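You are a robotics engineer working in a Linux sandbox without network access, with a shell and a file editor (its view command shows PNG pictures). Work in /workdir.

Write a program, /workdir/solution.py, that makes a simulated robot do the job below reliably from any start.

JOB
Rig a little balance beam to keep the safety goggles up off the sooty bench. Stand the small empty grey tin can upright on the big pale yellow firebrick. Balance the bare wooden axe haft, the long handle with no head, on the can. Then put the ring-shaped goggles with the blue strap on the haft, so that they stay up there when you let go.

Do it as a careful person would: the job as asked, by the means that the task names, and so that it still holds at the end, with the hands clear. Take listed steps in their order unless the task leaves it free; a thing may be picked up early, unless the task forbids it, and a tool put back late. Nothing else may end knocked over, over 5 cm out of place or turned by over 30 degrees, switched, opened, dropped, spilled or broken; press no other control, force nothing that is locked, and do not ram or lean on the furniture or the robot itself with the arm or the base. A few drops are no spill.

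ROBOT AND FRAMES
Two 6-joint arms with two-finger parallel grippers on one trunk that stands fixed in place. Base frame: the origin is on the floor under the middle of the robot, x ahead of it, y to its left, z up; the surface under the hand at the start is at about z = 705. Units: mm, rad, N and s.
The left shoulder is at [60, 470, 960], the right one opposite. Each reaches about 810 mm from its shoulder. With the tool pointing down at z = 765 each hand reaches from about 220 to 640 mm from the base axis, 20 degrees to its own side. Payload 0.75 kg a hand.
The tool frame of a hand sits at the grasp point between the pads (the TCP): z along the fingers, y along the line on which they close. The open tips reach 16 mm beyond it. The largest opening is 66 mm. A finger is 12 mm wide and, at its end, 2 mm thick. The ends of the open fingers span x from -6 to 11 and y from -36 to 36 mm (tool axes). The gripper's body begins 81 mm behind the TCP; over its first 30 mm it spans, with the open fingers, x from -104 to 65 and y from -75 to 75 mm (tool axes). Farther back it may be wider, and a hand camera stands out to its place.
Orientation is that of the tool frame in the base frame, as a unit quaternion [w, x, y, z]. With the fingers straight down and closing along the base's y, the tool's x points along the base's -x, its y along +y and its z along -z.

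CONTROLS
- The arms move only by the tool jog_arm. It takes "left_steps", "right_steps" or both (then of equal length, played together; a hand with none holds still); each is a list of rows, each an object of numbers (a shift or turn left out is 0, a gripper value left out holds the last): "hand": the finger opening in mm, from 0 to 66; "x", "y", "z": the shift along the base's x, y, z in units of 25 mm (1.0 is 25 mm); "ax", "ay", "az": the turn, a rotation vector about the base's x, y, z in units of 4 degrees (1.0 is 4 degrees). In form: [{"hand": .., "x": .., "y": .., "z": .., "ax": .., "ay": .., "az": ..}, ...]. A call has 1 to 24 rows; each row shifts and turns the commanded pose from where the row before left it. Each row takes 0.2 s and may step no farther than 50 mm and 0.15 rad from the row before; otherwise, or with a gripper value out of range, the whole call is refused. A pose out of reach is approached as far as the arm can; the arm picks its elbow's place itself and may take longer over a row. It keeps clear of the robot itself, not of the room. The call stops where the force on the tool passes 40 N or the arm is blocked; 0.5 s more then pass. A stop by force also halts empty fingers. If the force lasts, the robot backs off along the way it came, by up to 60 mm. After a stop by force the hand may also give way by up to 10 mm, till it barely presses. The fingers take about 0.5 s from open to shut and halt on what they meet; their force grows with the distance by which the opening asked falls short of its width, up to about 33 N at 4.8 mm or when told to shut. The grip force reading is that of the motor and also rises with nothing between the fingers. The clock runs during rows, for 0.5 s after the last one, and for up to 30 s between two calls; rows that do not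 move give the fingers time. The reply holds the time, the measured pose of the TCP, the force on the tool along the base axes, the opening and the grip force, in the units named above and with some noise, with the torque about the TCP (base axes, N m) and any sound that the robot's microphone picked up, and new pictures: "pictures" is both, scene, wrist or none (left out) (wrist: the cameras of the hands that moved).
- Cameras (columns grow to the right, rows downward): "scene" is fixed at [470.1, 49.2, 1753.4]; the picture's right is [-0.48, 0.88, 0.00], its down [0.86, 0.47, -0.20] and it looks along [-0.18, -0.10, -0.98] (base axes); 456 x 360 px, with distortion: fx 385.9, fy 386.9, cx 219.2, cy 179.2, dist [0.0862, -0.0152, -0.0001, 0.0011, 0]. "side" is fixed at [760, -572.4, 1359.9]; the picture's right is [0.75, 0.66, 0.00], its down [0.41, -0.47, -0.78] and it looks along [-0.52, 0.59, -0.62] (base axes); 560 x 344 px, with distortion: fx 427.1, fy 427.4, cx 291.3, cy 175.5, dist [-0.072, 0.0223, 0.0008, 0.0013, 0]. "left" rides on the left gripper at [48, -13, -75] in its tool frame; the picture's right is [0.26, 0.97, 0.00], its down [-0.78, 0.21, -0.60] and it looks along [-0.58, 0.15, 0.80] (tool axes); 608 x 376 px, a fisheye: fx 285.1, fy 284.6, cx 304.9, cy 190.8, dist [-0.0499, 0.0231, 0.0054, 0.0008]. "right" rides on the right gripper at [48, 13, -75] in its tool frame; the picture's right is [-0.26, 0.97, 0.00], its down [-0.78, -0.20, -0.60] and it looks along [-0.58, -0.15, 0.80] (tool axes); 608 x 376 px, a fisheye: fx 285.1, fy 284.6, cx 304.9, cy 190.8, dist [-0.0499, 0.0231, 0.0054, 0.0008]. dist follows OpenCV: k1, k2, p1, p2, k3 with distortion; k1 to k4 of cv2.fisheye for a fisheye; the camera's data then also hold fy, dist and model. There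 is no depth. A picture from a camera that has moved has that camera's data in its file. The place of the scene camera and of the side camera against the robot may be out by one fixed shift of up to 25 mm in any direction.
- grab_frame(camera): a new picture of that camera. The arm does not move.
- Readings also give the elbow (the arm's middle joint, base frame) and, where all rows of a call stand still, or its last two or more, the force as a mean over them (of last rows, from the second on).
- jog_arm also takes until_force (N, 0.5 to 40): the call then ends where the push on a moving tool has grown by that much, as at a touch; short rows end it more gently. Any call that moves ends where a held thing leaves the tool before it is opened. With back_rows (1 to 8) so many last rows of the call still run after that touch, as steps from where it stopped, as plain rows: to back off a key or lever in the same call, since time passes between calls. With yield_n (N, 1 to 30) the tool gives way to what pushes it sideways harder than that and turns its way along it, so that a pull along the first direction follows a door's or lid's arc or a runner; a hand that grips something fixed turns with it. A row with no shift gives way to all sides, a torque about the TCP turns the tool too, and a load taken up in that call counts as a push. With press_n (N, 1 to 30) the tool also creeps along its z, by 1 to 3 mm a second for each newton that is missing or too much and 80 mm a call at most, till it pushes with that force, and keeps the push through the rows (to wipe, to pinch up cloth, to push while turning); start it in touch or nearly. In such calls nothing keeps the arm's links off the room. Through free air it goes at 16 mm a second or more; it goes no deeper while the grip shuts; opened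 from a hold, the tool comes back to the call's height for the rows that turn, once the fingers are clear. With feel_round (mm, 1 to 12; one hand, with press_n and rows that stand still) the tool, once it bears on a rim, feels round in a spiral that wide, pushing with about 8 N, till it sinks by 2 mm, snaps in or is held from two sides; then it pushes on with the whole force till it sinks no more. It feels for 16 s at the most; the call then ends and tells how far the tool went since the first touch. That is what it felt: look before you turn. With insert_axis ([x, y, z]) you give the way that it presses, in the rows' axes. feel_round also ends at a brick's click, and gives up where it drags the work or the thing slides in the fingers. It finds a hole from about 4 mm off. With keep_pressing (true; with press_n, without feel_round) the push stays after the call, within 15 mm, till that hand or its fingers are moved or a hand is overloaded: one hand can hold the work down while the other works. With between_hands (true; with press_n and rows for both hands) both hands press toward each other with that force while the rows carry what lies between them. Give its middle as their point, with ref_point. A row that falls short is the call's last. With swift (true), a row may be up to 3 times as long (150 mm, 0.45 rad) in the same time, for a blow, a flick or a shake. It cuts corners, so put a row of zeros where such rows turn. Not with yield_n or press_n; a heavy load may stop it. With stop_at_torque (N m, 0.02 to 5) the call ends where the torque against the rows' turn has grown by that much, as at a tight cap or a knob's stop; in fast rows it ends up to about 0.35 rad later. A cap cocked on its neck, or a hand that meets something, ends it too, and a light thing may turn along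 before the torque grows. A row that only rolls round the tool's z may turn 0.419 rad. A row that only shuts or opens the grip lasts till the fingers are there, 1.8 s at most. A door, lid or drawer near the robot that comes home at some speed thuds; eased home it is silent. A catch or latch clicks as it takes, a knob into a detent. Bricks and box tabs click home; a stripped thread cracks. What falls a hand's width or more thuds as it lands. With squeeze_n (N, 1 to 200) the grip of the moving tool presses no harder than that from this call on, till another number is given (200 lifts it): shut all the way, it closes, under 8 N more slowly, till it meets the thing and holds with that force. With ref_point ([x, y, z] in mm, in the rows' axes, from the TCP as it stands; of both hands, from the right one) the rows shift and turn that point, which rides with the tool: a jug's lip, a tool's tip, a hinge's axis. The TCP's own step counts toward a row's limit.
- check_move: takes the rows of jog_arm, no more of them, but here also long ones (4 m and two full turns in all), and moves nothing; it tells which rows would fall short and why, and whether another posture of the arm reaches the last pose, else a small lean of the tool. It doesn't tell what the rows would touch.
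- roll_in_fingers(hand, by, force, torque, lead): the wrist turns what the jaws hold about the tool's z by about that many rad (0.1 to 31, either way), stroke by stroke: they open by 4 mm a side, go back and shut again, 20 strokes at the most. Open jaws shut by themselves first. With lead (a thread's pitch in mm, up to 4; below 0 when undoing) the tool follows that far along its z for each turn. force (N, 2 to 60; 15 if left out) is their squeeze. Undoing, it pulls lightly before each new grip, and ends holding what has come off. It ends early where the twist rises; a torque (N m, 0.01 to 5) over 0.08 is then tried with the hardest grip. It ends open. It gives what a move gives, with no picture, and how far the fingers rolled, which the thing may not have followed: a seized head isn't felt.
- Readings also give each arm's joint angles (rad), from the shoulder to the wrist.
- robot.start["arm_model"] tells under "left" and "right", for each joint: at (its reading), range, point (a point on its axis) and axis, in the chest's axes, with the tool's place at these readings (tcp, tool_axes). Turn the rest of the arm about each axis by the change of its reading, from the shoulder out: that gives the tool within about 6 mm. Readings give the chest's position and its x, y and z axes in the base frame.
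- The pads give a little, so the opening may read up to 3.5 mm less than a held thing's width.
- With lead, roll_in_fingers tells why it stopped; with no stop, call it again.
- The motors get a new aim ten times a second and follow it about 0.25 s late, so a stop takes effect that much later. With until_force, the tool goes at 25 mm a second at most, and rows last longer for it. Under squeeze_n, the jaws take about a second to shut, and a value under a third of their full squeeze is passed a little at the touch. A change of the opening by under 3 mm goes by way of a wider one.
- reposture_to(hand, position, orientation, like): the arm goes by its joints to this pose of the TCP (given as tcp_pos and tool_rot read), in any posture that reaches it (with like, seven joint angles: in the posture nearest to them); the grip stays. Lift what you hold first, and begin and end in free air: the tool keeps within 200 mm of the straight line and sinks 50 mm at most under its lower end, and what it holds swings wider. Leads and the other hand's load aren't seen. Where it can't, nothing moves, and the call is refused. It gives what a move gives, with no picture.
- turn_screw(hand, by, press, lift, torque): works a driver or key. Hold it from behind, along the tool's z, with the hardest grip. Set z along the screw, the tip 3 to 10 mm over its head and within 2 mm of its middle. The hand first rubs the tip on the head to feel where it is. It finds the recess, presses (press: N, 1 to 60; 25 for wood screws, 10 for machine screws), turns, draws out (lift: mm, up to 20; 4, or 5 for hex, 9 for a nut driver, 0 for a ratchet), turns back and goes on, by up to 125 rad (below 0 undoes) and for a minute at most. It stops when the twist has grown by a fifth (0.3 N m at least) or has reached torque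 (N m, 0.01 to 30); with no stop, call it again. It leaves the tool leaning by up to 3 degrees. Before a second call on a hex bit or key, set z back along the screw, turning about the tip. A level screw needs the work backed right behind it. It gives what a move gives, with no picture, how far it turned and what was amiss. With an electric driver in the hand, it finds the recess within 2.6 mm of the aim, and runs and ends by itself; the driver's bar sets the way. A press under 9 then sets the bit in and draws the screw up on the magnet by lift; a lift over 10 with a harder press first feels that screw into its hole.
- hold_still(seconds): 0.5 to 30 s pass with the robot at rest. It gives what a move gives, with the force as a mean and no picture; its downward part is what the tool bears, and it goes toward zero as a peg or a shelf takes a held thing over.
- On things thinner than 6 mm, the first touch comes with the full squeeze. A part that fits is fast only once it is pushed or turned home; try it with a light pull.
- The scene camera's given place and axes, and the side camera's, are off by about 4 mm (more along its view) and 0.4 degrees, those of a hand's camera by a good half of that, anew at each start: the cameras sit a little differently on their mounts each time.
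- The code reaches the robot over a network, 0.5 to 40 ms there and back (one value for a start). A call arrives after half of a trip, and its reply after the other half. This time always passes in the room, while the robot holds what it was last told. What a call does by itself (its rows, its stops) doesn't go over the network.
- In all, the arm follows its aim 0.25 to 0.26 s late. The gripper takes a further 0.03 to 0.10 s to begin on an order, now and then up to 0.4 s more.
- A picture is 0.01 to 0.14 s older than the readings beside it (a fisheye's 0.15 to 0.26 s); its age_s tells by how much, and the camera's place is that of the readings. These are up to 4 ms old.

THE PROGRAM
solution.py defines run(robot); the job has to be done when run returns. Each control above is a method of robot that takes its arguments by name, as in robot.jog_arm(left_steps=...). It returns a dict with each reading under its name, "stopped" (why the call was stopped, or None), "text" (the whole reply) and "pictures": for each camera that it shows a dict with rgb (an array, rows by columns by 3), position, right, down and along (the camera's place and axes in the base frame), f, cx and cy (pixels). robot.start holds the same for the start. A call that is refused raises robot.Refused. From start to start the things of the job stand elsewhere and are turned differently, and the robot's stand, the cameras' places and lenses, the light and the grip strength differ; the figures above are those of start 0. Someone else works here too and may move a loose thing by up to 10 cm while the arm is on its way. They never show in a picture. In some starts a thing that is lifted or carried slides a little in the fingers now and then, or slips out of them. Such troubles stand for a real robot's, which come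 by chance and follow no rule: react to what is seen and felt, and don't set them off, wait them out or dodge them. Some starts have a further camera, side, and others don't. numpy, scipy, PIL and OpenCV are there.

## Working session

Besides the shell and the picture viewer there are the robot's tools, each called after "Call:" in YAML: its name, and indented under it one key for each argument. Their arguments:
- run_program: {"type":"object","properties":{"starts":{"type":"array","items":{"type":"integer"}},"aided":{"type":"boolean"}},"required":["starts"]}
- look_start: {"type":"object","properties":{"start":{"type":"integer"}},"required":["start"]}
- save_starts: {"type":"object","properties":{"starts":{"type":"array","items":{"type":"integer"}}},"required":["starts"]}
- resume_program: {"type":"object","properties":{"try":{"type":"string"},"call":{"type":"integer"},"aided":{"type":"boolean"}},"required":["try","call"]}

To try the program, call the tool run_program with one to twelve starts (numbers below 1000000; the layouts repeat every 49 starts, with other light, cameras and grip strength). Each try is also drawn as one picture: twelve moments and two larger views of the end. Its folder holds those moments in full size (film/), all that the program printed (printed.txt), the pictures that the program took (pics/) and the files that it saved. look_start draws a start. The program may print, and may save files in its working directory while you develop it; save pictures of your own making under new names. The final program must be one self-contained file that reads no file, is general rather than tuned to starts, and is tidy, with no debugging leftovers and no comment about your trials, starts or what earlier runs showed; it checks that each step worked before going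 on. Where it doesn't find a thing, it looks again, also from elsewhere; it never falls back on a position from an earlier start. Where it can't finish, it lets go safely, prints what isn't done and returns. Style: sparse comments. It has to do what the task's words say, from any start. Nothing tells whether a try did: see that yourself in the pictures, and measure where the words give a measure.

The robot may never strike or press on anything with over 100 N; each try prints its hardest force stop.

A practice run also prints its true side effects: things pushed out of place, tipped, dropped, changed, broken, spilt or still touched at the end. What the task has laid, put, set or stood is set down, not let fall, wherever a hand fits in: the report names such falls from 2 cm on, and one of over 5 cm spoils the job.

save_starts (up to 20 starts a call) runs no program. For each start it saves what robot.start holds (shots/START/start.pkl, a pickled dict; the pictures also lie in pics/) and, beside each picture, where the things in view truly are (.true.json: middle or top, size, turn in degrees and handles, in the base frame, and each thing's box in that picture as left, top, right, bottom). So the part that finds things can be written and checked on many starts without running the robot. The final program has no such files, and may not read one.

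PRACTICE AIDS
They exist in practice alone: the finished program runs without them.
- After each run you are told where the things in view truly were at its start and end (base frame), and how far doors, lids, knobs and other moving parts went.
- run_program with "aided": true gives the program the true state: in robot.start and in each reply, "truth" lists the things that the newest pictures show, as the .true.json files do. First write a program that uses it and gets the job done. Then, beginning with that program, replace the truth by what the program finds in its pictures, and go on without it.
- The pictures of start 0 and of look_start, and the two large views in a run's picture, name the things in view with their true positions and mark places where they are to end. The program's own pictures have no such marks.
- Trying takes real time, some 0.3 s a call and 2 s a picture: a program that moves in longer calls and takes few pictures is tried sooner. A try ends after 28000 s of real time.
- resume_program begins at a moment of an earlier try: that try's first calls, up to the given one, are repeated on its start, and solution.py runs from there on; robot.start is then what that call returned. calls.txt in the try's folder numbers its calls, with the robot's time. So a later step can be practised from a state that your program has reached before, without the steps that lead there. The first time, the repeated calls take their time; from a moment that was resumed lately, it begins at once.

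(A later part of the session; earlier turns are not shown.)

Call:
resume_program:
  try: "035_start114"
  call: 147
  aided: true

```text
start 114: the program ran to its end; ended at 506 s after 225 calls; force stops 0; side effects: none; picture: runs/036_start114/film.png
truly, at the start (base frame, mm): tin water can middle [508.0, -367.0, 765.0], turned -89.0 degrees; yellow firebrick middle [513.0, -18.0, 737.0], turned -77.0 degrees; hickory axe haft middle [325.0, -288.0, 716.0], turned -85.0 degrees; safety goggles middle [364.0, 231.0, 742.0], turned 74.0 degrees; centre punch middle [635.0, 0.0, 711.0], turned 0.0 degrees; cross-pein hammer middle [665.0, 290.0, 721.0], turned -90.0 degrees; round hot punch middle [680.0, -35.0, 714.0], turned 0.0 degrees; beeswax tin middle [380.0, -670.0, 716.0], turned -90.0 degrees
truly, at the end (base frame, mm): tin water can middle [514.0, -18.0, 829.0], turned -13.0 degrees; yellow firebrick middle [513.0, -18.0, 737.0], turned -77.0 degrees; hickory axe haft middle [513.0, -19.0, 899.0], turned 55.0 degrees; safety goggles middle [527.0, -1.0, 937.0], turned -36.0 degrees; vice jaw middle [202.0, 690.0, 775.0], slid to 0.0 (shut 0.0, open 80.0); beeswax tin middle [380.0, -670.0, 716.0], turned -90.0 degrees; outside callipers middle [428.0, 619.0, 709.0], turned 90.0 degrees; calliper leg middle [450.0, 586.0, 707.0], turned to 0.0 degrees (shut 0.0, open 60.0); vice screw bar middle [127.0, 690.0, 751.0], turned to 0.0 degrees (shut 0.0, open 200.0)
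truly, parts that move: vice jaw slides from 0 (shut) to 80 (open) mm: 0 at the start, 0 to 0 on the way, 0 at the end; calliper leg turns from 0 (shut) to 60 (open) degrees: 0 at the start, 0 to 0 on the way, 0 at the end; vice screw bar turns from 0 (shut) to 200 (open) degrees: 0 at the start, 0 to 0 on the way, 0 at the end; forge door turns from 0 (shut) to 100 (open) degrees: 0 at the start, 0 to 0 on the way, 0 at the end
PLAN goggles c10.6 ASIDE[400. 250. 705.]0 left lean 65 at [80. 12. 36.] op 40 1s
PLAN goggles c2.6 -1.57 left lean 50 at [  0. -59.  60.] op 66 0s
```

```bash
cd /workdir && grep -vE "^ *[0-9]+ [lr] n1 " runs/036_start114/out.txt | cut -c1-200 | head -130
```

```text
  2 == survey
  3   scene b98:1.00 c40:0.86 h203:0.90   b[0 0 0] c[0 0 0]t0/0 h[0 0 0]t0/5
  4   side  b86:1.00 c36:0.95 h172:0.90   b[0 0 0] c[0 0 0]t0/0 h[0 0 0]t0/5
  5   left  b0:0.00 c20:1.00 h0:0.00   b[0 0 0] c[0 0 0]t0/0 h[0 0 0]t0/5
  6   right b17:0.95 c1:0.65 h54:0.56   b[0 0 0] c[0 0 0]t0/0 h[0 0 0]t0/5
  6 == find goggles
SEARCH  10 goggles: False  ([486.0, 205.0, 783.0], 89) 21s
 11 l n3 to [ 330  480 1030] miss [-1.3 -1.6  0.9] [-0.4 -1.   0.1] F[-12  -1  -5] w0.1 play[ 6 20  8  8  6  8]
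SEARCH  15 goggles: True  b[0 0 0] c[0 0 0]t0/0 h[0 0 0]t0/5 g[-3 -1  2]t89/89 ([486.0, 205.0, 783.0], 89) 19s
 16 l n3 to [ 300  480 1080] miss [ 0.6 -0.  -4.3] [ 1.   0.8 -0.6] F[11 -1  6] w0.1 play[ 6 20  8  8  6  8]
 17   scene b96:1.00 c39:0.73 h202:0.90 g180:0.94   b[0 0 0] c[0 0 0]t0/0 h[0 0 0]t0/5 g[-2  2 -8]t89/89
 18   side  b86:0.99 c42:0.93 h172:0.91 g239:0.84   b[0 0 0] c[0 0 0]t0/0 h[0 0 0]t0/5 g[-2 -1  3]t89/89
 19   left  b16:0.76 c28:0.94 h3:0.67 g168:0.91   b[0 0 0] c[0 0 0]t0/0 h[0 0 0]t0/5 g[-2 -1  2]t89/89
 20   right b17:1.00 c2:0.97 h55:0.52 g13:0.49   b[0 0 0] c[0 0 0]t0/0 h[0 0 0]t0/5 g[-2 -1  2]t89/89
PLAN goggles c10.6 ASIDE[400. 250. 705.]0 left lean 65 at [80. 12. 36.] op 40 1s
 20 == pick_up goggles
 20 == fingers left 40
       width 40.2
 22 l n13 to [511 273 902] miss [ 0.6  1.2 13.3] [-0.9 -1.4 -0.2] F[-32  12  -2] w40.2 play[ 6 20  8  8  6  8]
 23   left  b0:0.00 c0:0.00 h0:0.00 g224:0.76   b[0 0 0] c[1 0 0]t0/0 h[0 0 0]t0/5 g[-2 -1  2]t89/89
 24   scene b97:1.00 c39:0.77 h203:0.90 g140:0.94   b[0 0 0] c[0 0 0]t0/0 h[0 0 0]t0/5 g[-2 -1  2]t89/89
 25   side  b86:0.99 c42:0.96 h172:0.90 g49:0.90   b[0 0 0] c[1 0 0]t0/0 h[0 0 0]t0/5 g[-2 -1  2]t89/89
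 26 l n6 to [488 278 853] miss [ 0.1 -3.3  0.2] [-0.3  0.2  0.8] F[ 27 -11  -2] w40.2 play[ 6 20  8  8  6  8]
 32   left  b0:0.00 c0:0.00 h0:0.00 g194:0.77   b[0 0 0] c[1 0 0]t0/0 h[0 0 0]t0/5 g[-2 -1  2]t89/89
 33 l n6 to [478 281 809] miss [ 0.2 -0.2  0.5] [0.3 0.3 0.2] F[ 8 -1  4] w40.2 play[ 2 22  6  3  6  3]
 34   left  b0:0.00 c0:0.00 h0:0.00 g101:0.74   b[0 0 0] c[1 0 0]t0/0 h[0 0 0]t0/5 g[-1 -1  2]t89/89
 36 == grasp goggles left 3 25
 36 == fingers left 0
       width 4.7
 38   left  b0:0.00 c0:0.00 h0:0.00 g80:0.77   b[0 0 0] c[0 0 0]t0/0 h[0 0 0]t0/5 g*[-4  0 -1]t90/88
 39 l n5 to [480 280 834] miss [-0.6 -0.   1. ] [-0.2 -0.3 -0.1] F[-5  2 -9] w4.7 play[ 2 21  6  4  3  3]
 40   left  b0:0.00 c0:0.00 h0:0.00 g84:0.77   b[0 0 0] c[0 0 0]t0/0 h[0 0 0]t0/5 g*[-3  0 -1]t90/88
 41   scene b97:0.99 c39:0.81 h202:0.90 g112:0.93   b[0 0 0] c[0 0 0]t0/0 h[0 0 0]t0/5 g*[-2  2  0]t89/88
 42   side  b86:0.99 c43:0.96 h172:0.91 g81:0.93   b[0 0 0] c[0 0 0]t0/0 h[0 0 0]t0/5 g*[-2  1  0]t89/88
 42 == carry goggles left
 44 l n42 to [479 304 834] miss [ 1.4  0.9 -0.7] [ 1.2 -1.7  1.5] F[-15  -2   4] w4.7 play[ 2 21  6  4  3  3]
 45   left  b13:0.79 c14:0.63 h0:0.00 g84:0.81   b[0 0 0] c[0 0 0]t0/0 h[0 0 0]t0/5 g*[ 2 -1 -3]t2/2
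 46 l n4 to [479 304 780] miss [ 0.8  0.6 -0.9] [ 0.4 -0.3 -0.2] F[-13   0   8] w4.7 play[ 2 21  6  4  3  3]
 47   left  b0:0.00 c0:0.00 h0:0.00 g78:0.80   b[0 0 0] c[0 0 0]t0/0 h[0 0 0]t0/5 g*[ 3 -1 -3]t0/1
 48 l n3 to [479 259 780] miss [ 0.1 -1.4  1.4] [-0.3  0.2 -0. ] F[-10   2   5] w4.7 play[ 2 21  6  4  3  3]
 49   left  b0:0.00 c0:0.00 h0:0.00 g80:0.81   b[0 0 0] c[0 0 0]t0/0 h[0 0 0]t0/5 g*[ 3 -2 -3]t1/1
 50   scene b98:1.00 c40:0.78 h202:0.90 g130:0.95   b[ 0 -1  0] c[0 0 0]t0/0 h[0 0 0]t0/5 g*[ 1  0 -2]t1/1
 51   side  b86:0.99 c42:0.96 h173:0.90 g103:0.96   b[ 0 -1  0] c[0 0 0]t0/0 h[ 0 -1  0]t0/5 g*[ 0  0 -1]t1/1
 51 == set_down goggles left
 52 l n5 to [479 260 757] miss [-0.6  0.6 -1.1] [-0.1  0.7  0.2] F[-6  3  6] w4.7 play[ 2 21  6  4  3  3]
 53   left  b0:0.00 c0:0.00 h0:0.00 g81:0.80   b[ 0 -1  0] c[0 0 0]t0/0 h[ 0 -1  0]t0/5 g*[ 1  0 -1]t1/1
 54 l n2 to [479 259 751] miss [ 1.9 -0.3  1. ] [ 0.1 -0.5 -0.1] F[-14  -1   8] w4.7 play[ 2 21  6  4  3  3]
 59   left  b0:0.00 c0:0.00 h0:0.00 g80:0.79   b[ 0 -1  0] c[0 0 0]t0/0 h[ 0 -1  0]t0/5 g*[ 2  0 -1]t1/0
 60 l n4 to [479 259 744] miss [-0.  -0.4 -0.7] [-0.   0.1  0. ] F[-10   0   7] w4.7 play[ 2 20  8  3  2  6]
 61   left  b0:0.00 c0:0.00 h0:0.00 g79:0.80   b[ 0 -1  0] c[0 0 0]t0/0 h[ 0 -1  0]t0/5 g*[ 1 -1 -2]t0/0
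 61 == let_go left
 61 == fingers left 40 5
       width 39.5
 63 l n7 to [480 282 777] miss [-0.6 -0.3 -2.3] [ 0.2  0.4 -0.1] F[ 14   0 -12] w39.5 play[ 2 20  8  3  2  6]
 64 l n4 to [481 282 820] miss [-1.2 -0.6  0.6] [ 0.1 -0.1  0.1] F[ 15  -1 -10] w39.5 play[ 2 20  8  3  2  6]
 65   left  b30:0.95 c111:0.94 h80:0.73 g127:0.72   b[ 0 -1  0] c[1 0 0]t0/0 h[ 0 -1  0]t0/5 g[ 0 -2  0]t2/1
 66 l n6 to [482 303 853] miss [-0.8  1.8 -0.3] [-0.1 -0.2 -0.1] F[ 13  -1 -10] w39.5 play[ 2 20  8  3  2  6]
 67 l n3 to [483 302 894] miss [-1.7 -0.9 -1. ] [ 0.   0.  -0.1] F[-3  0 -8] w39.5 play[ 2 20  8  3  2  6]
 67 == survey
 68 l n20 to [ 300  480 1080] miss [-3.4  0.1 -3.2] [-0.4 -0.8  1.2] F[ -9  -2 -10] w39.5 play[ 2 20  8  3  2  6]
 69   scene b97:1.00 c41:0.78 h202:0.90 g172:0.91   b[ 0 -1  0] c[0 0 0]t0/0 h[ 0 -1  0]t0/5 g[ 0 -1  0]t2/1
 70   side  b86:0.99 c44:0.94 h173:0.91 g186:0.88   b[ 0 -1  0] c[1 0 0]t0/0 h[ 0 -1  0]t0/5 g[0 0 0]t2/1
 71   left  b1:0.00 c12:0.78 h0:0.00 g183:0.88   b[ 0 -1  0] c[1 0 0]t0/0 h[ 0 -1  0]t0/5 g[0 0 0]t1/1
 72   right b17:1.00 c4:0.88 h56:0.50 g0:0.00   b[ 0 -1  0] c[1 0 0]t0/0 h[ 0 -1  0]t0/5 g[0 0 0]t1/1
PLAN goggles c2.6 -1.57 left lean 50 at [  0. -59.  60.] op 66 0s
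 72 == pick_up goggles
 72 == fingers left 66
       width 65.7
 74 l n14 to [337 197 841] miss [ 5.  -3.4  4.8] [-1.2  0.5  0.5] F[-4 11  6] w65.7 play[ 2 20  8  3  2  6]
 75   left  b21:0.71 c20:1.00 h46:0.55 g143:0.90   b[0 0 0] c[0 1 0]t0/0 h[0 0 0]t0/5 g[0 1 0]t1/1
 76   scene b96:1.00 c41:0.81 h203:0.89 g154:0.90   b[0 0 0] c[0 0 0]t0/0 h[0 0 0]t0/5 g[0 1 0]t1/1
 77   side  b86:0.99 c44:0.93 h173:0.90 g185:0.86   b[0 0 0] c[0 0 0]t0/0 h[0 0 0]t0/5 g[0 1 0]t1/1
 78 l n8 to [377 197 804] miss [0.1 0.  1.1] [-0.2 -0.2 -0.4] F[-8  9  6] w65.7 play[ 2 20  8  3  2  6]
 79   left  b10:0.80 c16:1.00 h42:0.36 g154:0.85   b[0 0 0] c[0 1 0]t0/0 h[0 0 0]t0/5 g[0 1 0]t1/1
 80 l n6 to [397 196 765] miss [-0.2 -0.6  1.3] [ 0.  -0.2  0.2] F[-7  8  8] w65.7 play[ 2 20  8  3  2  6]
 81   left  b0:0.00 c0:0.00 h45:0.51 g165:0.47   b[0 0 0] c[0 1 0]t0/0 h[0 0 0]t0/5 g[0 1 0]t1/1
 85 == grasp goggles left 42 25
 85 == fingers left 0
       width 46.2
 87   left  b0:0.00 c0:0.00 h25:0.54 g118:0.51   b[0 0 0] c[0 1 0]t0/0 h[0 0 0]t0/5 g*[0 1 2]t3/1
 88 l n5 to [397 193 791] miss [ 1.4 -3.   2.9] [-0.3 -0.3 -0.4] F[  6  -9 -12] w46.2 play[ 2 16 10  3  3  7]
 89   left  b4:0.45 c11:0.76 h22:0.53 g120:0.51   b[0 0 0] c[0 1 0]t0/0 h[0 0 0]t0/5 g*[0 1 3]t4/1
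 90   scene b97:1.00 c41:0.78 h203:0.90 g99:0.85   b[0 0 0] c[0 1 0]t0/0 h[0 0 0]t0/5 g*[-1  0  1]t3/1
 91   side  b86:0.98 c44:0.95 h173:0.90 g132:0.88   b[0 0 0] c[0 1 0]t0/0 h[0 0 0]t0/5 g*[-1  0  1]t3/1
 91 == carry goggles left
 92 l n15 to [ 395  196 1016] miss [-3.4  5.7 -1.5] [ 0.6 -0.   0.2] F[ -1   1 -11] w46.2 play[ 2 16 10  3  3  7]
 93   left  b0:0.00 c22:0.77 h140:0.95 g117:0.50   b[0 0 0] c[0 1 0]t0/0 h[0 0 0]t0/5 g*[0 3 2]t3/1
 94 l n18 to [ 492  -49 1016] miss [-2.2 -2.2 11.7] [-0.1 -1.3 -0.3] F[-19  24  -8] w46.2 play[ 2 16 10  3  3  7]
 95   left  b0:0.00 c0:0.00 h4:1.00 g121:0.54   b[0 0 0] c[1 1 0]t0/0 h[0 0 0]t0/5 g*[-1  2  4]t10/8
 96 l n2 to [492 -49 991] miss [ 1.5 -0.3  6.5] [-0.4 -0.5 -0. ] F[ 6 -6  3] w46.2 play[ 2 16 10  3  3  7]
 97   left  b0:0.00 c3:0.00 h39:1.00 g118:0.52   b[0 0 0] c[0 1 0]t0/0 h[0 0 0]t0/5 g*[-1  2  5]t11/9
 98   scene b62:1.00 c9:0.81 h156:0.88 g126:0.54   b[0 0 0] c[0 1 0]t0/0 h[ 0 -1  0]t0/5 g*[-1  0  4]t11/9
 99   side  b70:0.89 c31:0.94 h116:0.82 g180:0.86   b[0 0 0] c[0 1 0]t0/0 h[0 0 0]t0/5 g*[0 1 3]t10/9
 99 == seat_goggles left
 99 == watch left
 99 == fingers right 66
       width 66.2
101 r n13 to [ 405 -164  976] miss [ 3.1 -0.2  8.6] [ 0.3 -0.7 -0.1] F[-10  -8   1] w66.2 play[ 6 20  8  8  6  8]
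WATCH ['right', 'left']
REFIT haft right [135.0, 0.81] [161.0, 0.81]
102   right b56:0.98 c107:0.91 h161:0.81 g160:0.82   b[0 0 0] c[0 1 0]t0/0 h[11 16  0]t0/5 g*[0 2 1]t9/9
103   left  b0:0.00 c7:0.00 h44:0.98 g126:0.46   b[0 0 0] c[0 1 0]t0/0 h[11 16  0]t1/5 g*[0 2 1]t9/9
104   scene b62:1.00 c11:0.76 h131:0.83 g128:0.55   b[0 0 0] c[0 1 0]t0/0 h[ 9 14  0]t0/5 g*[0 1 2]t9/9
105   side  b70:0.91 c28:0.91 h122:0.70 g181:0.84   b[0 0 0] c[0 1 0]t0/0 h[ 9 13  0]t0/5 g*[0 1 2]t9/9
106 l n3 to [490 -48 968] miss [-1.3  1.1 -0.4] [0.2 0.3 0.1] F[ 19 -24   0] w46.2 play[ 2 16 10  3  3  7]
108   right b56:1.00 c79:0.93 h138:0.81 g142:0.88   b[0 0 0] c[0 1 0]t0/0 h[ 9 13  0]t1/5 g*[0 1 0]t10/10
109   left  b0:0.00 c8:0.00 h50:0.82 g132:0.43   b[0 0 0] c[0 1 0]t0/0 h[ 9 13  0]t1/5 g*[1 1 0]t10/10
110 l n2 to [490 -48 962] miss [ 0.9 -2.  -1.1] [-0.   0.1 -0.2] F[-1  3  0] w46.2 play[ 2 15  9  3  3  5]
116   right b57:1.00 c75:0.95 h133:0.82 g140:0.81   b[0 0 0] c[0 1 0]t0/0 h[ 9 13  0]t1/5 g*[1 1 0]t10/10
117   left  b0:0.00 c8:0.00 h49:0.86 g131:0.41   b[0 0 0] c[0 1 0]t0/0 h[ 9 13  0]t1/5 g*[1 2 0]t10/10
118 l n5 to [489 -48 955] miss [-0.   1.8 -1. ] [0.4 0.4 0.6] F[  8 -13  12] w45.4 play[ 3 20  8  4  6  4]
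119   right b54:1.00 c64:1.00 h123:0.82 g128:0.80   b[0 0 0] c[0 1 0]t0/1 h[ 9 13  0]t1/5 g*[-1  1  0]t10/11
120   left  b0:0.00 c0:0.00 h51:0.74 g111:0.52   b[0 0 0] c[0 1 0]t0/0 h[ 9 13  0]t1/5 g*[-1  1  0]t11/11
121 l n4 to [490 -48 969] miss [ 1.1 -3.   9.2] [-1.1 -0.9 -0.4] F[-16  22  -5] w45.4 play[ 3 20  8  4  6  4]
125   right b49:1.00 c76:0.89 h144:0.51 g144:0.79   b[0 0 0] c[0 1 0]t0/0 h[10 13  0]t1/5 g*[-2  1  0]t11/11
126   left  b0:0.00 c0:0.00 h44:0.82 g76:0.70   b[0 0 0] c[0 1 0]t0/0 h[10 13  0]t1/5 g*[-2  1  0]t10/11
127 l n3 to [490 -47 963] miss [ 0.8 -1.2  2.6] [-0.2  0.   0.1] F[-17  23  -5] w44.9 play[ 3 23  3  3  4  3]
129   right b48:1.00 c67:0.98 h139:0.75 g146:0.85   b[0 0 0] c[0 1 0]t0/0 h[ 9 13  0]t1/5 g*[-1  1  1]t10/10
130   left  b0:0.00 c0:0.00 h57:0.68 g80:0.81   b[0 0 0] c[0 1 0]t0/0 h[ 9 13  0]t1/5 g*[-1  1  1]t10/10
131 l n3 to [490 -47 956] miss [ 0.5  2.4 -2.4] [0.4 0.2 0.1] F[-1  1  4] w44.9 play[ 3 22  3  3  3  3]
132   right b48:0.98 c63:0.99 h133:0.84 g139:0.86   b[0 0 0] c[0 1 0]t0/0 h[ 8 13  0]t1/5 g*[-1  1  1]t10/10
133   left  b0:0.00 c0:0.00 h64:0.67 g83:0.79   b[0 0 0] c[0 1 0]t0/0 h[ 8 13  0]t1/5 g*[-1  1  2]t10/10
134 l n3 to [490 -47 969] miss [-0.3  1.  -2.9] [0.1 0.2 0.2] F[ -3   7 -10] w44.9 play[ 3 22  3  3  3  3]
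137   right b48:0.99 c74:0.92 h145:0.88 g140:0.87   b[ 0 -1  0] c[0 1 0]t0/0 h[ 7 13  0]t1/5 g*[-1  1  1]t10/10
138   left  b0:0.00 c0:0.00 h49:0.82 g84:0.77   b[ 0 -1  0] c[0 1 0]t0/0 h[ 7 13  0]t1/5 g*[-1  1  1]t10/10
143   right b49:0.99 c68:0.96 h139:0.86 g140:0.83   b[ 0 -1  0] c[0 1 0]t0/0 h[ 7 12  1]t1/5 g*[-1  1  1]t10/10
144   left  b0:0.00 c0:0.00 h53:0.71 g84:0.80   b[ 0 -1  0] c[0 1 0]t0/0 h[ 7 12  1]t1/5 g*[-1  1  1]t10/10
145 l n4 to [489 -47 956] miss [ 0.3  0.8 -2. ] [ 0.1 -0.   0.2] F[ 6 -7  7] w44.9 play[ 3 24  3  3  2  3]
146   right b49:0.99 c63:0.99 h131:0.88 g137:0.87   b[-1 -1  0] c[0 1 0]t0/0 h[ 6 11  1]t1/5 g*[-1  0  1]t10/10
147   left  b0:0.00 c0:0.00 h67:0.67 g85:0.79   b[-1 -1  0] c[0 1 0]t0/0 h[ 6 12  1]t1/5 g*[-1  1  1]t10/10
```

View /workdir/runs/036_start114/film.png

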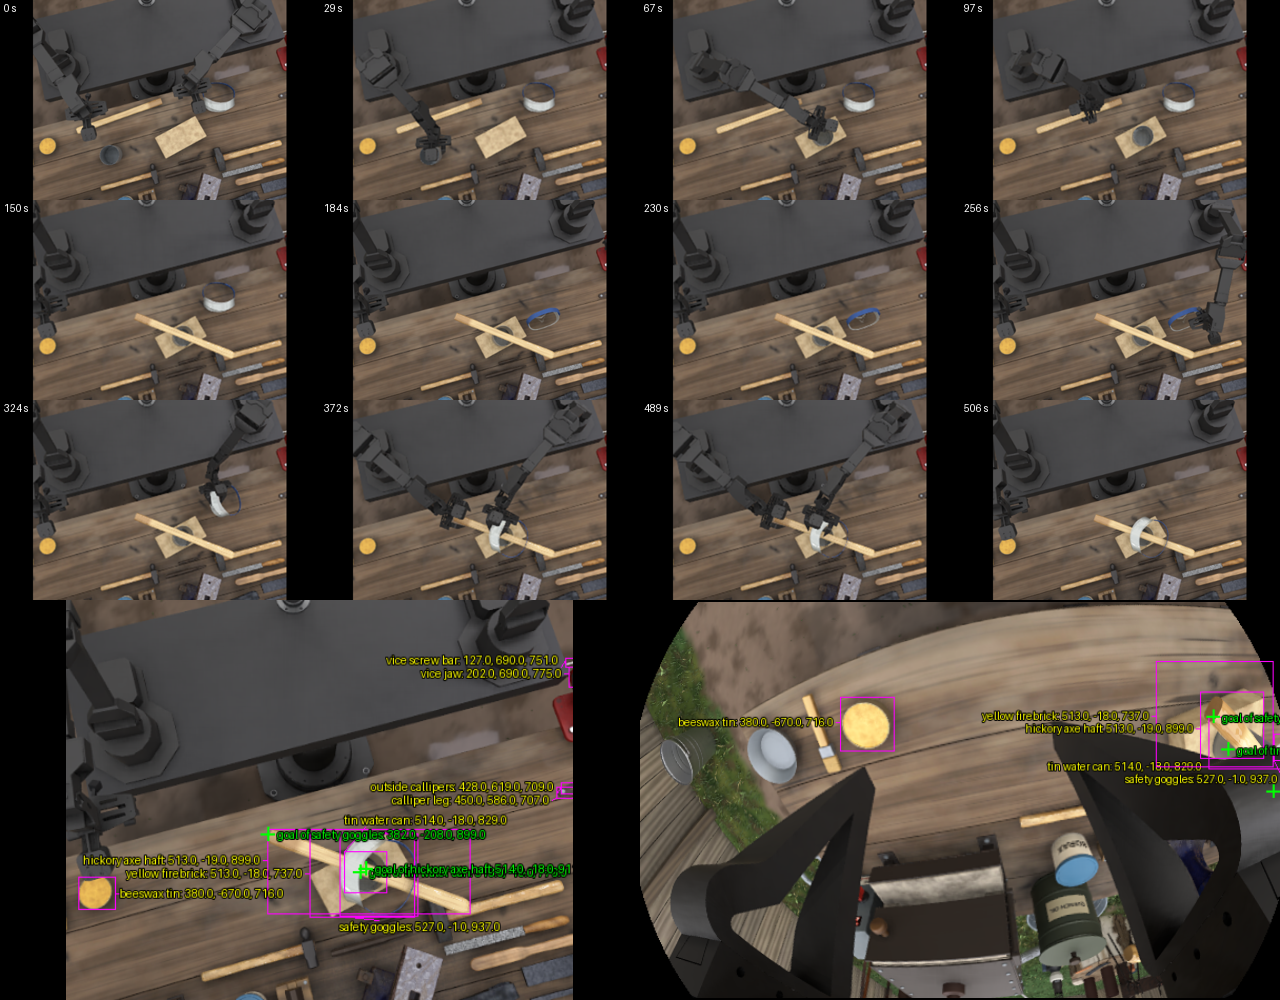

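```bash
cd /workdir; ls; cat solution.py; cat resumer.py; wc -l src/*.py core.py safe_035.py
```

```text
__pycache__
ba.py
build.sh
core.py
crop.py
crops.py
dev.py
dropper.py
e1.py
e2.py
e3.py
ends.py
fit0.py
gog.npy
jl.py
jobs.txt
kin.py
mock.py
mont.py
o1.txt
o2.txt
old
ov.py
pics
rep.sh
resumer.py
rp.py
rp2.log
rp2.py
runs
safe_032.py
safe_035.py
shots
snap
snap.py
solution.py
solution_dev.py
solution_noside.py
src
src_012
start0
sub.py
summ.py
t1.py
t10.py
t11.py
t12.py
t13.py
t14.py
t15.py
t2.py
t20.py
t21.py
t22.py
t23.py
t24.py
t3.py
t30.py
t31.py
t32.py
t33.py
t34.py
t35.py
t36.py
t37.py
t4.py
t5.py
t6.py
t7.py
t8.py
t9.py
v
vis0.py
xl2.py
xlib.py
import sys; sys.path.insert(0,'/workdir')
import resumer
run=resumer.make('goggles')
import sys; sys.path.insert(0,'/workdir')
import traceback,numpy as np
import core, dev
class Stop(BaseException): pass
def make(what,until=None,every=False):
  def run(robot):
    sys.stdout=open('out.txt','w');robot=dev.Logger(robot);dev.instrument(core,robot)
    ini,step=core.Job.__init__,core.Job.do_step
    def ini2(J,r):
        ini(J,r);J.fixed_cameras=['scene','side'];J.handled.update(core.THINGS[1:] if every else [what])
        if what!='can':
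            for c in('scene','side'): J.picture(c)
            for n,h in(('brick',32),('can',60),('haft',11))[:core.THINGS.index(what)]:
                t=robot.truth[n];J.world.put(n,core.level(np.array(t['centre'])-[0,0,h],t['yaw']*core.DEG),core.spread([2,2,.3],[.15,.15,1]));J.placed.add(n)
    def step2(J,name):
        if name==until: raise Stop
        return step(J,name)
    core.Job.__init__,core.Job.do_step=ini2,step2
    try: core.run(robot)
    except Stop: pass
    except Exception: print(traceback.format_exc())
    finally:
        robot.save();sys.stdout.close();sys.stdout=sys.__stdout__;print(''.join(l for l in open('out.txt') if l.startswith(('Not','Trace','Trouble','PLAN','STOP','MOUTH')))[-900:])
  return run
   254 src/a_geom.py
   132 src/b_pic.py
    82 src/c_arm.py
   265 src/d_world.py
   211 src/e_rig.py
   217 src/f_plan.py
   317 src/g_job.py
  1478 core.py
  1453 safe_035.py
  4409 total
```

```bash
cd /workdir; sh build.sh; cat src/a_geom.py src/b_pic.py src/c_arm.py
```

```text
"""Stand the can on the firebrick, balance the axe haft on it and set the goggles on the haft.

The things are found by fitting their outlines to the pictures. The same fit calibrates the
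arms and cameras as the job goes on. Units: mm and rad, base frame.
"""
import collections
import contextlib
import functools
import itertools
import math

import cv2
import numpy as np
from scipy.interpolate import CubicSpline
from scipy.spatial import cKDTree
from scipy.spatial.transform import Rotation

BENCH = 705.0
TOOL_ROW = 630.0
BRICK = np.array([230.0, 114.0, 64.0])
CAN_RADIUS, CAN_HEIGHT = 45.0, 120.0
HAFT_HALF, HAFT_HEIGHT = 230.0, 22.0
YELLOW, GREY, WHITE, BLUE = range(4)
SIDES = {'left': 1, 'right': -1}
UP = np.array([0.0, 0.0, 1.0])
DEG = np.pi / 180


class Trouble(Exception):
    """A step did not work out."""


class NotFound(Trouble):
    """A thing is nowhere to be seen."""


# ---------------------------------------------------------------- geometry

def rot(v):
    return cv2.Rodrigues(np.asarray(v, float))[0]


def rotvec(R):
    return Rotation.from_matrix(R).as_rotvec()


def wrap(a):
    return (a + np.pi) % (2 * np.pi) - np.pi


def flat(angle):
    return np.array([np.cos(angle), np.sin(angle), 0.0])


def bearing(v):
    return np.arctan2(v[1], v[0])


def lever(p):
    """Takes a twist about p to the same twist about the origin."""
    M = np.eye(6)
    M[:3, 3:] = np.cross(np.eye(3), p)
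    return M


class Pose:
    def __init__(self, p=(0, 0, 0), R=np.eye(3)):
        self.p, self.R = np.array(p, float), np.array(R, float)

    def __matmul__(self, other):
        return Pose(self(other.p), self.R @ other.R)

    def __call__(self, points):
        return np.asarray(points, float) @ self.R.T + self.p

    def inv(self):
        return Pose(-self.p @ self.R, self.R.T)

    def shifted(self, d):
        return Pose(self.p + d, self.R)

    def nudged(self, twist):
        return Pose(self.p + twist[:3], rot(twist[3:]) @ self.R)

    def twist_to(self, other):
        return np.r_[other.p - self.p, rotvec(other.R @ self.R.T)]

    def tilt(self):
        return np.arccos(np.clip(self.R[2, 2], -1, 1))

    def yaw(self):
        return bearing(self.R[:, 0])


def level(p, yaw=0.0):
    return Pose(p, rot(yaw * UP))


def hand_pose(p, heading, lean):
    """Fingers down and leaning toward the heading; they close level, across it."""
    return Pose(p, rot(heading * UP) @ rot([0, -lean, 0]) @ np.diag([-1.0, 1.0, -1.0]))


def heading_of(hand):
    return bearing(hand.R[:, 1]) - np.pi / 2


def pick(image, uv):
    i = np.rint(uv).astype(int)
    return image[np.clip(i[..., 1], 0, image.shape[0] - 1), np.clip(i[..., 0], 0, image.shape[1] - 1)]


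def sample(image, uv):
    uv = uv.astype(np.float32)
    return cv2.remap(image, uv[..., 0], uv[..., 1], cv2.INTER_LINEAR, borderMode=cv2.BORDER_REPLICATE)


def sigmoid(x):
    return 1 / (1 + np.exp(-np.clip(x, -30, 30)))


# ---------------------------------------------------------------- shapes

class Mesh:
    """Quads from (grid of points, colour, closed) parts."""

    def __init__(self, *parts):
        points, faces, colours = [], [], []
        for grid, colour, closed in parts:
            index = np.arange(grid[..., 0].size).reshape(grid.shape[:2]) + sum(map(len, points))
            if closed:
                index = np.c_[index, index[:, 0]]
            quads = np.dstack([index[:-1, :-1], index[1:, :-1], index[1:, 1:], index[:-1, 1:]]).reshape(-1, 4)
            points.append(grid.reshape(-1, 3))
            faces.append(quads)
            colours += [colour] * len(quads)
        self.points, self.faces, self.colours = np.vstack(points), np.vstack(faces), np.array(colours)
        beside = {}
        for i, face in enumerate(self.faces):
            for ends in zip(face, np.roll(face, 1)):
                beside.setdefault(tuple(sorted(ends)), []).append(i)
        self.edges = np.array(list(beside))
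        self.beside = np.array([(f[0], f[-1]) for f in beside.values()])
        quads = self.points[self.faces]
        self.middles = quads.mean(1)
        self.normals = np.cross(quads[:, 2] - quads[:, 0], quads[:, 3] - quads[:, 1])

    def depth(self, picture, pose):
        """Distance per pixel; the pose is in the camera's frame."""
        image = np.full(picture.blind.shape, np.inf, np.float32)
        uv = np.rint(picture.project(pose(self.points)) * 16).astype(np.int32)
        middles = pose(self.middles)
        far = np.linalg.norm(middles, axis=1)
        for i in np.argsort(-far):
            if middles[i, 2] > 0:
                cv2.fillConvexPoly(image, uv[self.faces[i]], float(far[i]), shift=4)
        return image

    def outline(self, picture, pose):
        """Points on the outline, their outward directions in the picture, and their colours."""
        uv = picture.project(pose(self.points))
        cover = np.zeros(2 * np.array(picture.blind.shape), np.uint8)
        for quad in np.rint((2 * uv + 0.5) * 16).astype(np.int32)[self.faces[pose(self.middles)[:, 2] > 0]]:
            cv2.fillConvexPoly(cover, quad, 1, shift=4)
        front = np.sum(self.normals * (pose.inv().p - self.middles), 1) > 0
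        a, b = self.beside.T
        edge = np.flatnonzero((a == b) | (front[a] != front[b]))
        run = uv[self.edges[edge, 1]] - uv[self.edges[edge, 0]]
        length = np.hypot(*run.T) + 1e-9
        ends = np.cumsum(length)
        at = np.arange(0, ends[-1], np.clip(ends[-1] / 250, 2, 6))
        j = np.searchsorted(ends, at)
        edge, part = edge[j], ((ends[j] - at) / length[j])[:, None]
        X = self.points[self.edges[edge, 0]] * part + self.points[self.edges[edge, 1]] * (1 - part)
        u, n = picture.project(pose(X)), (run[j] / length[j, None])[:, ::-1] * [1, -1]
        ahead, behind = pick(cover, 2 * (u + 1.2 * n) + 0.5), pick(cover, 2 * (u - 1.2 * n) + 0.5)
        inward = np.sum((picture.project(pose(0.99 * X + 0.01 * self.middles[a[edge]])) - u) * n, 1) > 0
        n[np.where(ahead == behind, inward, ahead > behind)] *= -1
        keep = (ahead + behind < 2) & (pose(X)[:, 2] > 0)
        return X[keep], n[keep], self.colours[a[edge]][keep]


def circle(count):
    a = np.linspace(0, 2 * np.pi, count, endpoint=False)
    return np.c_[np.cos(a), np.sin(a)]


def stack(ring, layers):
    return np.array([np.c_[ring * scale, np.full(len(ring), z)] for scale, z in layers])


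def brick_mesh(whole):
    corners = np.array([[1, 1], [-1, 1], [-1, -1], [1, -1], [1, 1]]) * BRICK[:2] / 2
    ring = np.vstack([np.linspace(a, b, 8, endpoint=False) for a, b in zip(corners, corners[1:])])
    top = [(scale, BRICK[2]) for scale in (1, 0.75, 0.5, 0.25, 0.001)]
    return Mesh((stack(ring, [(1, 0), (1, 21), (1, 42)] * whole + top), YELLOW, True))


def can_mesh():
    wall = [(1, z) for z in np.linspace(0, CAN_HEIGHT, 7)]
    return Mesh((stack(CAN_RADIUS * circle(40), [(0.001, 0), *wall, (0.5, CAN_HEIGHT), (0.001, CAN_HEIGHT)]), GREY, True))


def haft_mesh():
    x = np.r_[-HAFT_HALF, np.linspace(-HAFT_HALF, HAFT_HALF, 24), HAFT_HALF]
    width = np.interp(np.abs(x), [40, 120, 190, 215, 230], [15.2, 16, 17.3, 17.2, 15.5])
    height = np.interp(np.abs(x), [40, 190, 215, 230], [10.5, 11.5, 11.3, 9.5])
    width[[0, -1]] = height[[0, -1]] = 0.01
    ring = circle(20)
    return Mesh((np.array([np.c_[np.full(20, a), w * ring[:, 0], 11.3 + h * ring[:, 1]]
                           for a, w, h in zip(x, width, height)]), YELLOW, True))


def goggles_mesh():
    """The frame lies toward -y, its nose notch down; the strap sinks toward +y."""
    half = np.array([(0, 75.2), (24.5, 74.8), (49, 72), (66.5, 64.3), (75, 50), (75, 33.5), (69.5, 16.5),
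                     (56, 5.5), (40.5, 3.4), (27, 11), (14.5, 18.8), (0, 22.3)])
    loop = np.vstack([half, half[-2::-1] * [-1, 1]])
    x, z = CubicSpline(np.arange(len(loop)), loop, bc_type='periodic')(np.arange(0, len(loop) - 1, 0.5)).T
    frame = np.array([np.c_[x, 0.0056 * x * x + y, z] for y in (-80.3, -59.8, -39.3)])
    half = np.array([(76.5, -6.2, 27), (80.8, 18.4, 22), (75.7, 41.4, 14.8), (58.2, 62, 6.2), (32.4, 74.3, 1), (0, 77.8, 0)])
    arc = np.vstack([half, half[-2::-1] * [-1, 1, 1]])
    arc = CubicSpline(np.arange(len(arc)), arc)(np.linspace(0, len(arc) - 1, 31))
    return Mesh((frame, WHITE, True), (np.array([arc, arc + 20.3 * UP]), BLUE, False))


SOLIDS = {'brick': brick_mesh(True), 'can': can_mesh(), 'haft': haft_mesh(), 'goggles': goggles_mesh()}
# The brick's shaded sides look like the bench, so only its top is traced.
TRACED = dict(SOLIDS, brick=brick_mesh(False))
THINGS = list(SOLIDS)


def finger_sections(width):
    """Corners of each finger's cross sections from tip to root, in tool axes."""
    sections = [(16, (-4, 10), 3), (-25, (-10, 16), 23), (-45, (-14, 24), 42), (-81, (-22, 27), 44)]
    return np.array([[[(x, side * (width / 2 + y), z) for x in xs for y in (0, thick)]
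                      for z, xs, thick in sections] for side in (-1, 1)], float)


def finger_points(width, count=6):
    sections = finger_sections(width)
    return np.linspace(sections[:, :-1], sections[:, 1:], count, axis=2)


BODY_POINTS = np.array([*itertools.product((-34, 0, 34), np.linspace(-75, 75, 9), (-81, -111)),
                        *itertools.product(np.linspace(-104, 65, 9), (-30, 0, 30), (-81, -111))])
BALL = np.array([np.divide(v, np.linalg.norm(v)) for v in itertools.product((-1, 0, 1), repeat=3) if any(v)])


@functools.lru_cache(None)
def hand_points(width):
    return np.vstack([finger_points(width).reshape(-1, 3), BODY_POINTS])


# ---------------------------------------------------------------- pictures

class Picture:
    """One picture with its lens, its blind parts and how well each pixel fits each colour."""

    def __init__(self, name, data, arm=None, bench_colour=None):
        self.name, self.rgb = name, np.asarray(data['rgb'], np.float32)
        axes = np.array([data['right'], data['down'], data['along']], float).T
        self.given = Pose(data['position'], Rotation.from_matrix(axes).as_matrix())
        self.focal = np.array([data['f'], data.get('fy', data['f'])], float)
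        self.centre = np.array([data['cx'], data['cy']], float)
        self.fisheye = data.get('model') == 'fisheye'
        self.dist = np.r_[data.get('dist', []), np.zeros(5)]
        self.blind = np.ones(self.rgb.shape[:2], np.uint8)
        self.blind[2:-2, 2:-2] = 0
        if arm:
            self.hide_fingers(arm)
        log = np.log(cv2.GaussianBlur(self.rgb, (0, 0), 0.6) + 12)
        self.bench_colour = self.find_bench_colour(log) if bench_colour is None else bench_colour
        if self.bench_colour is not None:
            log = log - self.bench_colour
        r, g, b = np.moveaxis(log, -1, 0)
        light, cool, green = g, b - r, g - (r + b) / 2
        self.tones = np.dstack([light, 1.6 * cool, 3 * green])
        # A can in the fingers mirrors the warm colours below it.
        pale = sigmoid((cool - (0.11 if arm and arm.width < 10 else 0.17)) / 0.05)
        self.chance = np.dstack([sigmoid((light + 4 * green - 0.45) / 0.12) * sigmoid((0.33 - cool) / 0.06),
                                 pale * sigmoid((0.7 - cool) / 0.08) * sigmoid((0.5 - light) / 0.1),
                                 pale * sigmoid((0.7 - cool) / 0.08) * sigmoid((light - 0.05) / 0.12),
                                 sigmoid((cool - 0.5) / 0.12)]).astype(np.float32)

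    def project(self, P):
        """Pixels of points given in the camera's frame."""
        k, r = self.dist, np.hypot(P[..., 0], P[..., 1]) + 1e-9
        if self.fisheye:
            t = np.minimum(np.arctan2(r, P[..., 2]), 1.6)
            s = t * t
            xy = P[..., :2] * (t * (1 + s * (k[0] + s * (k[1] + s * (k[2] + s * k[3])))) / r)[..., None]
        else:
            z = np.maximum(P[..., 2], r / 1.5)
            x, y = P[..., 0] / z, P[..., 1] / z
            s = x * x + y * y
            g = 1 + s * (k[0] + s * (k[1] + s * k[4]))
            xy = np.stack([x * g + 2 * k[2] * x * y + k[3] * (s + 2 * x * x),
                           y * g + k[2] * (s + 2 * y * y) + 2 * k[3] * x * y], -1)
        return xy * self.focal + self.centre

    def hide_fingers(self, arm):
        to_camera = self.given.inv() @ arm.read
        fingers = finger_points(arm.width, 9)
        fingers[:, 1:, :, 1::2, 1] *= np.linspace(1, 1.5, 18).reshape(2, 9, 1)
        cover = np.zeros_like(self.blind)
        for piece in fingers.reshape(6, -1, 3):
            cv2.fillConvexPoly(cover, cv2.convexHull(self.project(to_camera(piece)).astype(np.int32)), 1)
        rows, columns = np.indices(cover.shape)
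        cover[np.hypot(columns - self.centre[0], rows - self.centre[1]) > 1.07 * self.focal[0]] = 1
        self.blind |= cv2.dilate(cover, np.ones((9, 9), np.uint8))

    def find_bench_colour(self, log):
        spots = np.array(list(itertools.product(range(320, 620, 10), range(-600, 600, 10), [BENCH])))
        uv = self.project(self.given.inv()(spots))
        colours = pick(log, uv[pick(self.blind, uv) == 0])
        if len(colours) < 300:
            return None
        warmth = colours[:, 0] - colours[:, 2]
        return np.median(colours[warmth >= np.percentile(warmth, 35)], 0)

    def edges(self, uv, normals, colours, reach):
        """Along each normal: how far off the thing's edge lies, and how sure that is."""
        steps = np.arange(-np.ceil(reach.max()) - 3, np.ceil(reach.max()) + 3.1, 0.5)
        line, rows = uv[:, None] + steps[:, None] * normals[:, None], np.arange(len(uv))
        tones, rgb, blind = sample(self.tones, line), sample(self.rgb, line), pick(self.blind, line)
        chance = sample(self.chance, line)[rows, :, colours]
        jump = np.linalg.norm(tones[:, 8:-4] - tones[:, 4:-8], axis=2)
        inside = (chance[:, :-12] + chance[:, 2:-10] + chance[:, 4:-8]) / 3
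        inside = np.where(colours[:, None] == BLUE, np.maximum(inside, chance[:, 4:-8]), inside)
        outside = (chance[:, 12:] + chance[:, 10:-2] + chance[:, 8:-4]) / 3
        score = jump / (jump + 0.25) * (0.1 + inside) * (1.1 - outside) * (1 - (blind[:, :-12] | blind[:, 12:]))
        steps = steps[6:-6]
        score *= np.abs(steps) <= reach[:, None]
        best = np.argmax(score * np.exp(-0.5 * (steps / reach[:, None]) ** 2), 1)
        slope = np.linalg.norm(rgb[:, 8:-4] - rgb[:, 4:-8], axis=2)
        near = np.abs(np.arange(len(steps)) - best[:, None]) <= 2
        j = np.clip(np.argmax(slope * near, 1), 1, len(steps) - 2)
        a, b, c = slope[rows, j - 1], slope[rows, j], slope[rows, j + 1]
        fine = np.clip(0.25 * (c - a) / np.maximum(2 * b - a - c, 1e-3), -0.5, 0.5)
        return steps[j] + fine, np.clip(3 * score[rows, best] - 0.25, 0, 1)

    def candidates(self, camera, name, rest, count=4):
        """Likely poses on the bench of a thing that lies like `rest`."""
        cell, pad = 4.0, 66
        xs, ys = np.arange(220, 680, cell), np.arange(-680, 680, cell)
        gx, gy = np.meshgrid(xs[0] + cell * np.arange(-pad, len(xs) + pad),
                             ys[0] + cell * np.arange(-pad, len(ys) + pad), indexing='ij')
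        to_camera, planes = camera.inv(), {}

        def plane(colour, z, inside):
            key = colour, 16 * round(z / 16), inside
            if key not in planes:
                uv = self.project(to_camera(np.dstack([gx, gy, np.full_like(gx, rest.p[2] + key[1])])))
                chance = sample(np.ascontiguousarray(self.chance[..., colour]), uv)
                if colour == BLUE:
                    chance = cv2.dilate(chance, np.ones((3, 3), np.uint8))
                planes[key] = (chance - 0.5 if inside else -0.7 * chance) * (1 - pick(self.blind, uv))
            return planes[key]

        mesh = TRACED[name]
        some = np.linspace(0, len(mesh.middles) - 1, 47).astype(int)
        middles = mesh.middles @ rest.R.T
        marks = [(middles[i], mesh.colours[i], True) for i in some]
        body = (mesh.points @ rest.R.T)
        hull = cv2.convexHull(np.float32((body[:, None, :2] + 16 * circle(12)).reshape(-1, 2)))[:, 0]
        hull = np.vstack([hull, hull[:1]])
        run = np.r_[0, np.cumsum(np.hypot(*np.diff(hull, axis=0).T))]
        for at in np.linspace(0, run[-1], 47, endpoint=False):
            marks.append((np.array([*(np.interp(at, run, h) for h in hull.T), middles[:, 2].mean()]), mesh.colours[0], False))
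        yaws = np.arange(0, 360 if name == 'goggles' else 180, 3 if name == 'haft' else 10) * DEG
        scores = np.zeros((len(yaws), len(xs), len(ys)), np.float32)
        for score, yaw in zip(scores, yaws):
            turn = rot(yaw * UP)
            for X, colour, inside in marks:
                i, j = np.rint((turn @ X)[:2] / cell).astype(int) + pad
                score += plane(colour, X[2], inside)[i:i + len(xs), j:j + len(ys)]
        best, found = scores.max(0), []
        while len(found) < count and best.max() > 0:
            i, j = np.unravel_index(best.argmax(), best.shape)
            found.append(Pose([xs[i], ys[j], rest.p[2]], rot(yaws[scores[:, i, j].argmax()] * UP) @ rest.R))
            near = found[-1].inv()(np.dstack([gx, gy, np.full_like(gx, rest.p[2])])[pad:-pad, pad:-pad])
            best[np.linalg.norm(near / [5 if name == 'haft' else 1, 1, 1], axis=2) < 45] = 0
        return found


# ---------------------------------------------------------------- arms

class Arm:
    """Kinematics and latest readings of one arm."""
    JOINTS = [0, 1, 3, 4, 5, 6]
    PLAY = np.array([6, 20, 8, 8, 6, 8]) / 1000

    def __init__(self, side, start):
        model = {key: np.array(value) for key, value in start['arm_model'][side].items()}
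        chest = Pose(start['chest position'], np.array(start['chest axes']).T)
        self.side, self.sign = side, SIDES[side]
        self.zero, self.limits = model['at'][self.JOINTS], model['range'][self.JOINTS]
        self.pivots, self.axes = chest(model['point'][self.JOINTS]), model['axis'][self.JOINTS] @ chest.R.T
        self.axes /= np.linalg.norm(self.axes, axis=1, keepdims=True)
        self.tip = Pose(chest(model['tcp']), Rotation.from_matrix(chest.R @ model['tool_axes'].T).as_matrix())
        self.shoulder = self.pivots[1]
        self.upper, self.fore, self.hand = np.linalg.norm(np.diff([*self.pivots[[1, 2, 4]], self.tip.p], axis=0), axis=1)
        self.lead, self.play = np.zeros(6), self.PLAY
        self.take(start)

    def take(self, reply):
        w, x, y, z = reply[self.side + '_tool_rot']
        self.read = Pose(reply[self.side + '_tcp_pos'], Rotation.from_quat([x, y, z, w]).as_matrix())
        self.q = self.solve(self.read, np.array(reply[self.side + '_joint angles'])[self.JOINTS])[0]
        self.width = float(reply[self.side + '_grip_width'])
        # Friction alone reads as a smaller push from below than this.
        self.borne = reply[self.side + '_contact_force'][2] > 12

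    def learn_play(self, meant, moved):
        """Friction lets each joint trail its aim by some play, which shows in small corrections."""
        way = np.sign(meant) * (np.abs(meant) > 0.002) * (np.abs(self.lead) >= self.play)
        change = np.clip(0.4 * way * (meant - moved), -0.3 * self.play, 0.003)
        self.play = np.clip(self.play + change, self.PLAY / 3, self.PLAY * 2)
        self.lead = np.where(way, way * self.play, np.clip(self.lead + meant - moved, -self.play, self.play))

    def chain(self, q):
        """The tool's pose, the joints' places and the Jacobian at the TCP."""
        link, pivots, axes = Pose(), [], []
        for pivot, axis, angle in zip(self.pivots, self.axes, q - self.zero):
            pivots.append(link(pivot))
            axes.append(link.R @ axis)
            turn = rot(axis * angle)
            link = link @ Pose(pivot - turn @ pivot, turn)
        tool, pivots, axes = link @ self.tip, np.array(pivots), np.array(axes)
        return tool, pivots, np.vstack([np.cross(axes, tool.p - pivots).T, axes.T])

    def solve(self, goal, q):
        """Joint angles for a pose, from a guess, and how far they miss it."""
        scale = np.repeat([1.0, 200.0], 3)
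        for _ in range(30):
            tool, _, J = self.chain(q)
            miss, J = tool.twist_to(goal) * scale, J * scale[:, None]
            if np.linalg.norm(miss) < 0.02:
                break
            step = np.linalg.solve(J.T @ J + 25 * np.eye(6), J.T @ miss)
            q = q + step * min(1, 0.3 / np.abs(step).max())
        return q, np.linalg.norm(miss)

    def posture(self, hand):
        """The span from shoulder to wrist, and the forearm's axes."""
        span = hand.p - self.hand * hand.R[:, 2] - self.shoulder
        far, out = math.hypot(*span), math.atan2(span[1], span[0])
        fold = min(1, (self.fore ** 2 + far ** 2 - self.upper ** 2) / (2 * self.fore * far))
        pitch = math.acos(span[2] / far) + math.acos(max(fold, -1))
        a, b, c, d = math.cos(out), math.sin(out), math.cos(pitch), math.sin(pitch)
        return span, np.array([[a * c, -b, a * d], [b * c, a, b * d], [-d, 0, c]])

    def room(self, hand):
        """The least margin, about in mm, to full stretch and to awkward wrist postures."""
        span, forearm = self.posture(hand)
        far, (x, y, z) = math.hypot(*span), (forearm.T @ hand.R).tolist()
        swivel, bend, roll = math.atan2(y[2], x[2]), math.atan2(math.hypot(x[2], y[2]), z[2]), math.atan2(z[1], -z[0])
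        return min(self.upper + self.fore - far, 2 * (far - 230),
                   400 * min(bend - 0.17, 2.1 - bend, 2.1 - abs(swivel), 2.9 - abs(roll)))

    def points(self, hand, width):
        """Points on the hand, wrist and forearm."""
        span, forearm = self.posture(hand)
        links = np.vstack([hand(np.outer([-135, -165], UP)), self.shoulder + span - np.outer(range(0, 250, 40), forearm[:, 2])])
        return np.vstack([hand(hand_points(round(width))), (links[:, None] + 40 * BALL).reshape(-1, 3)])
```

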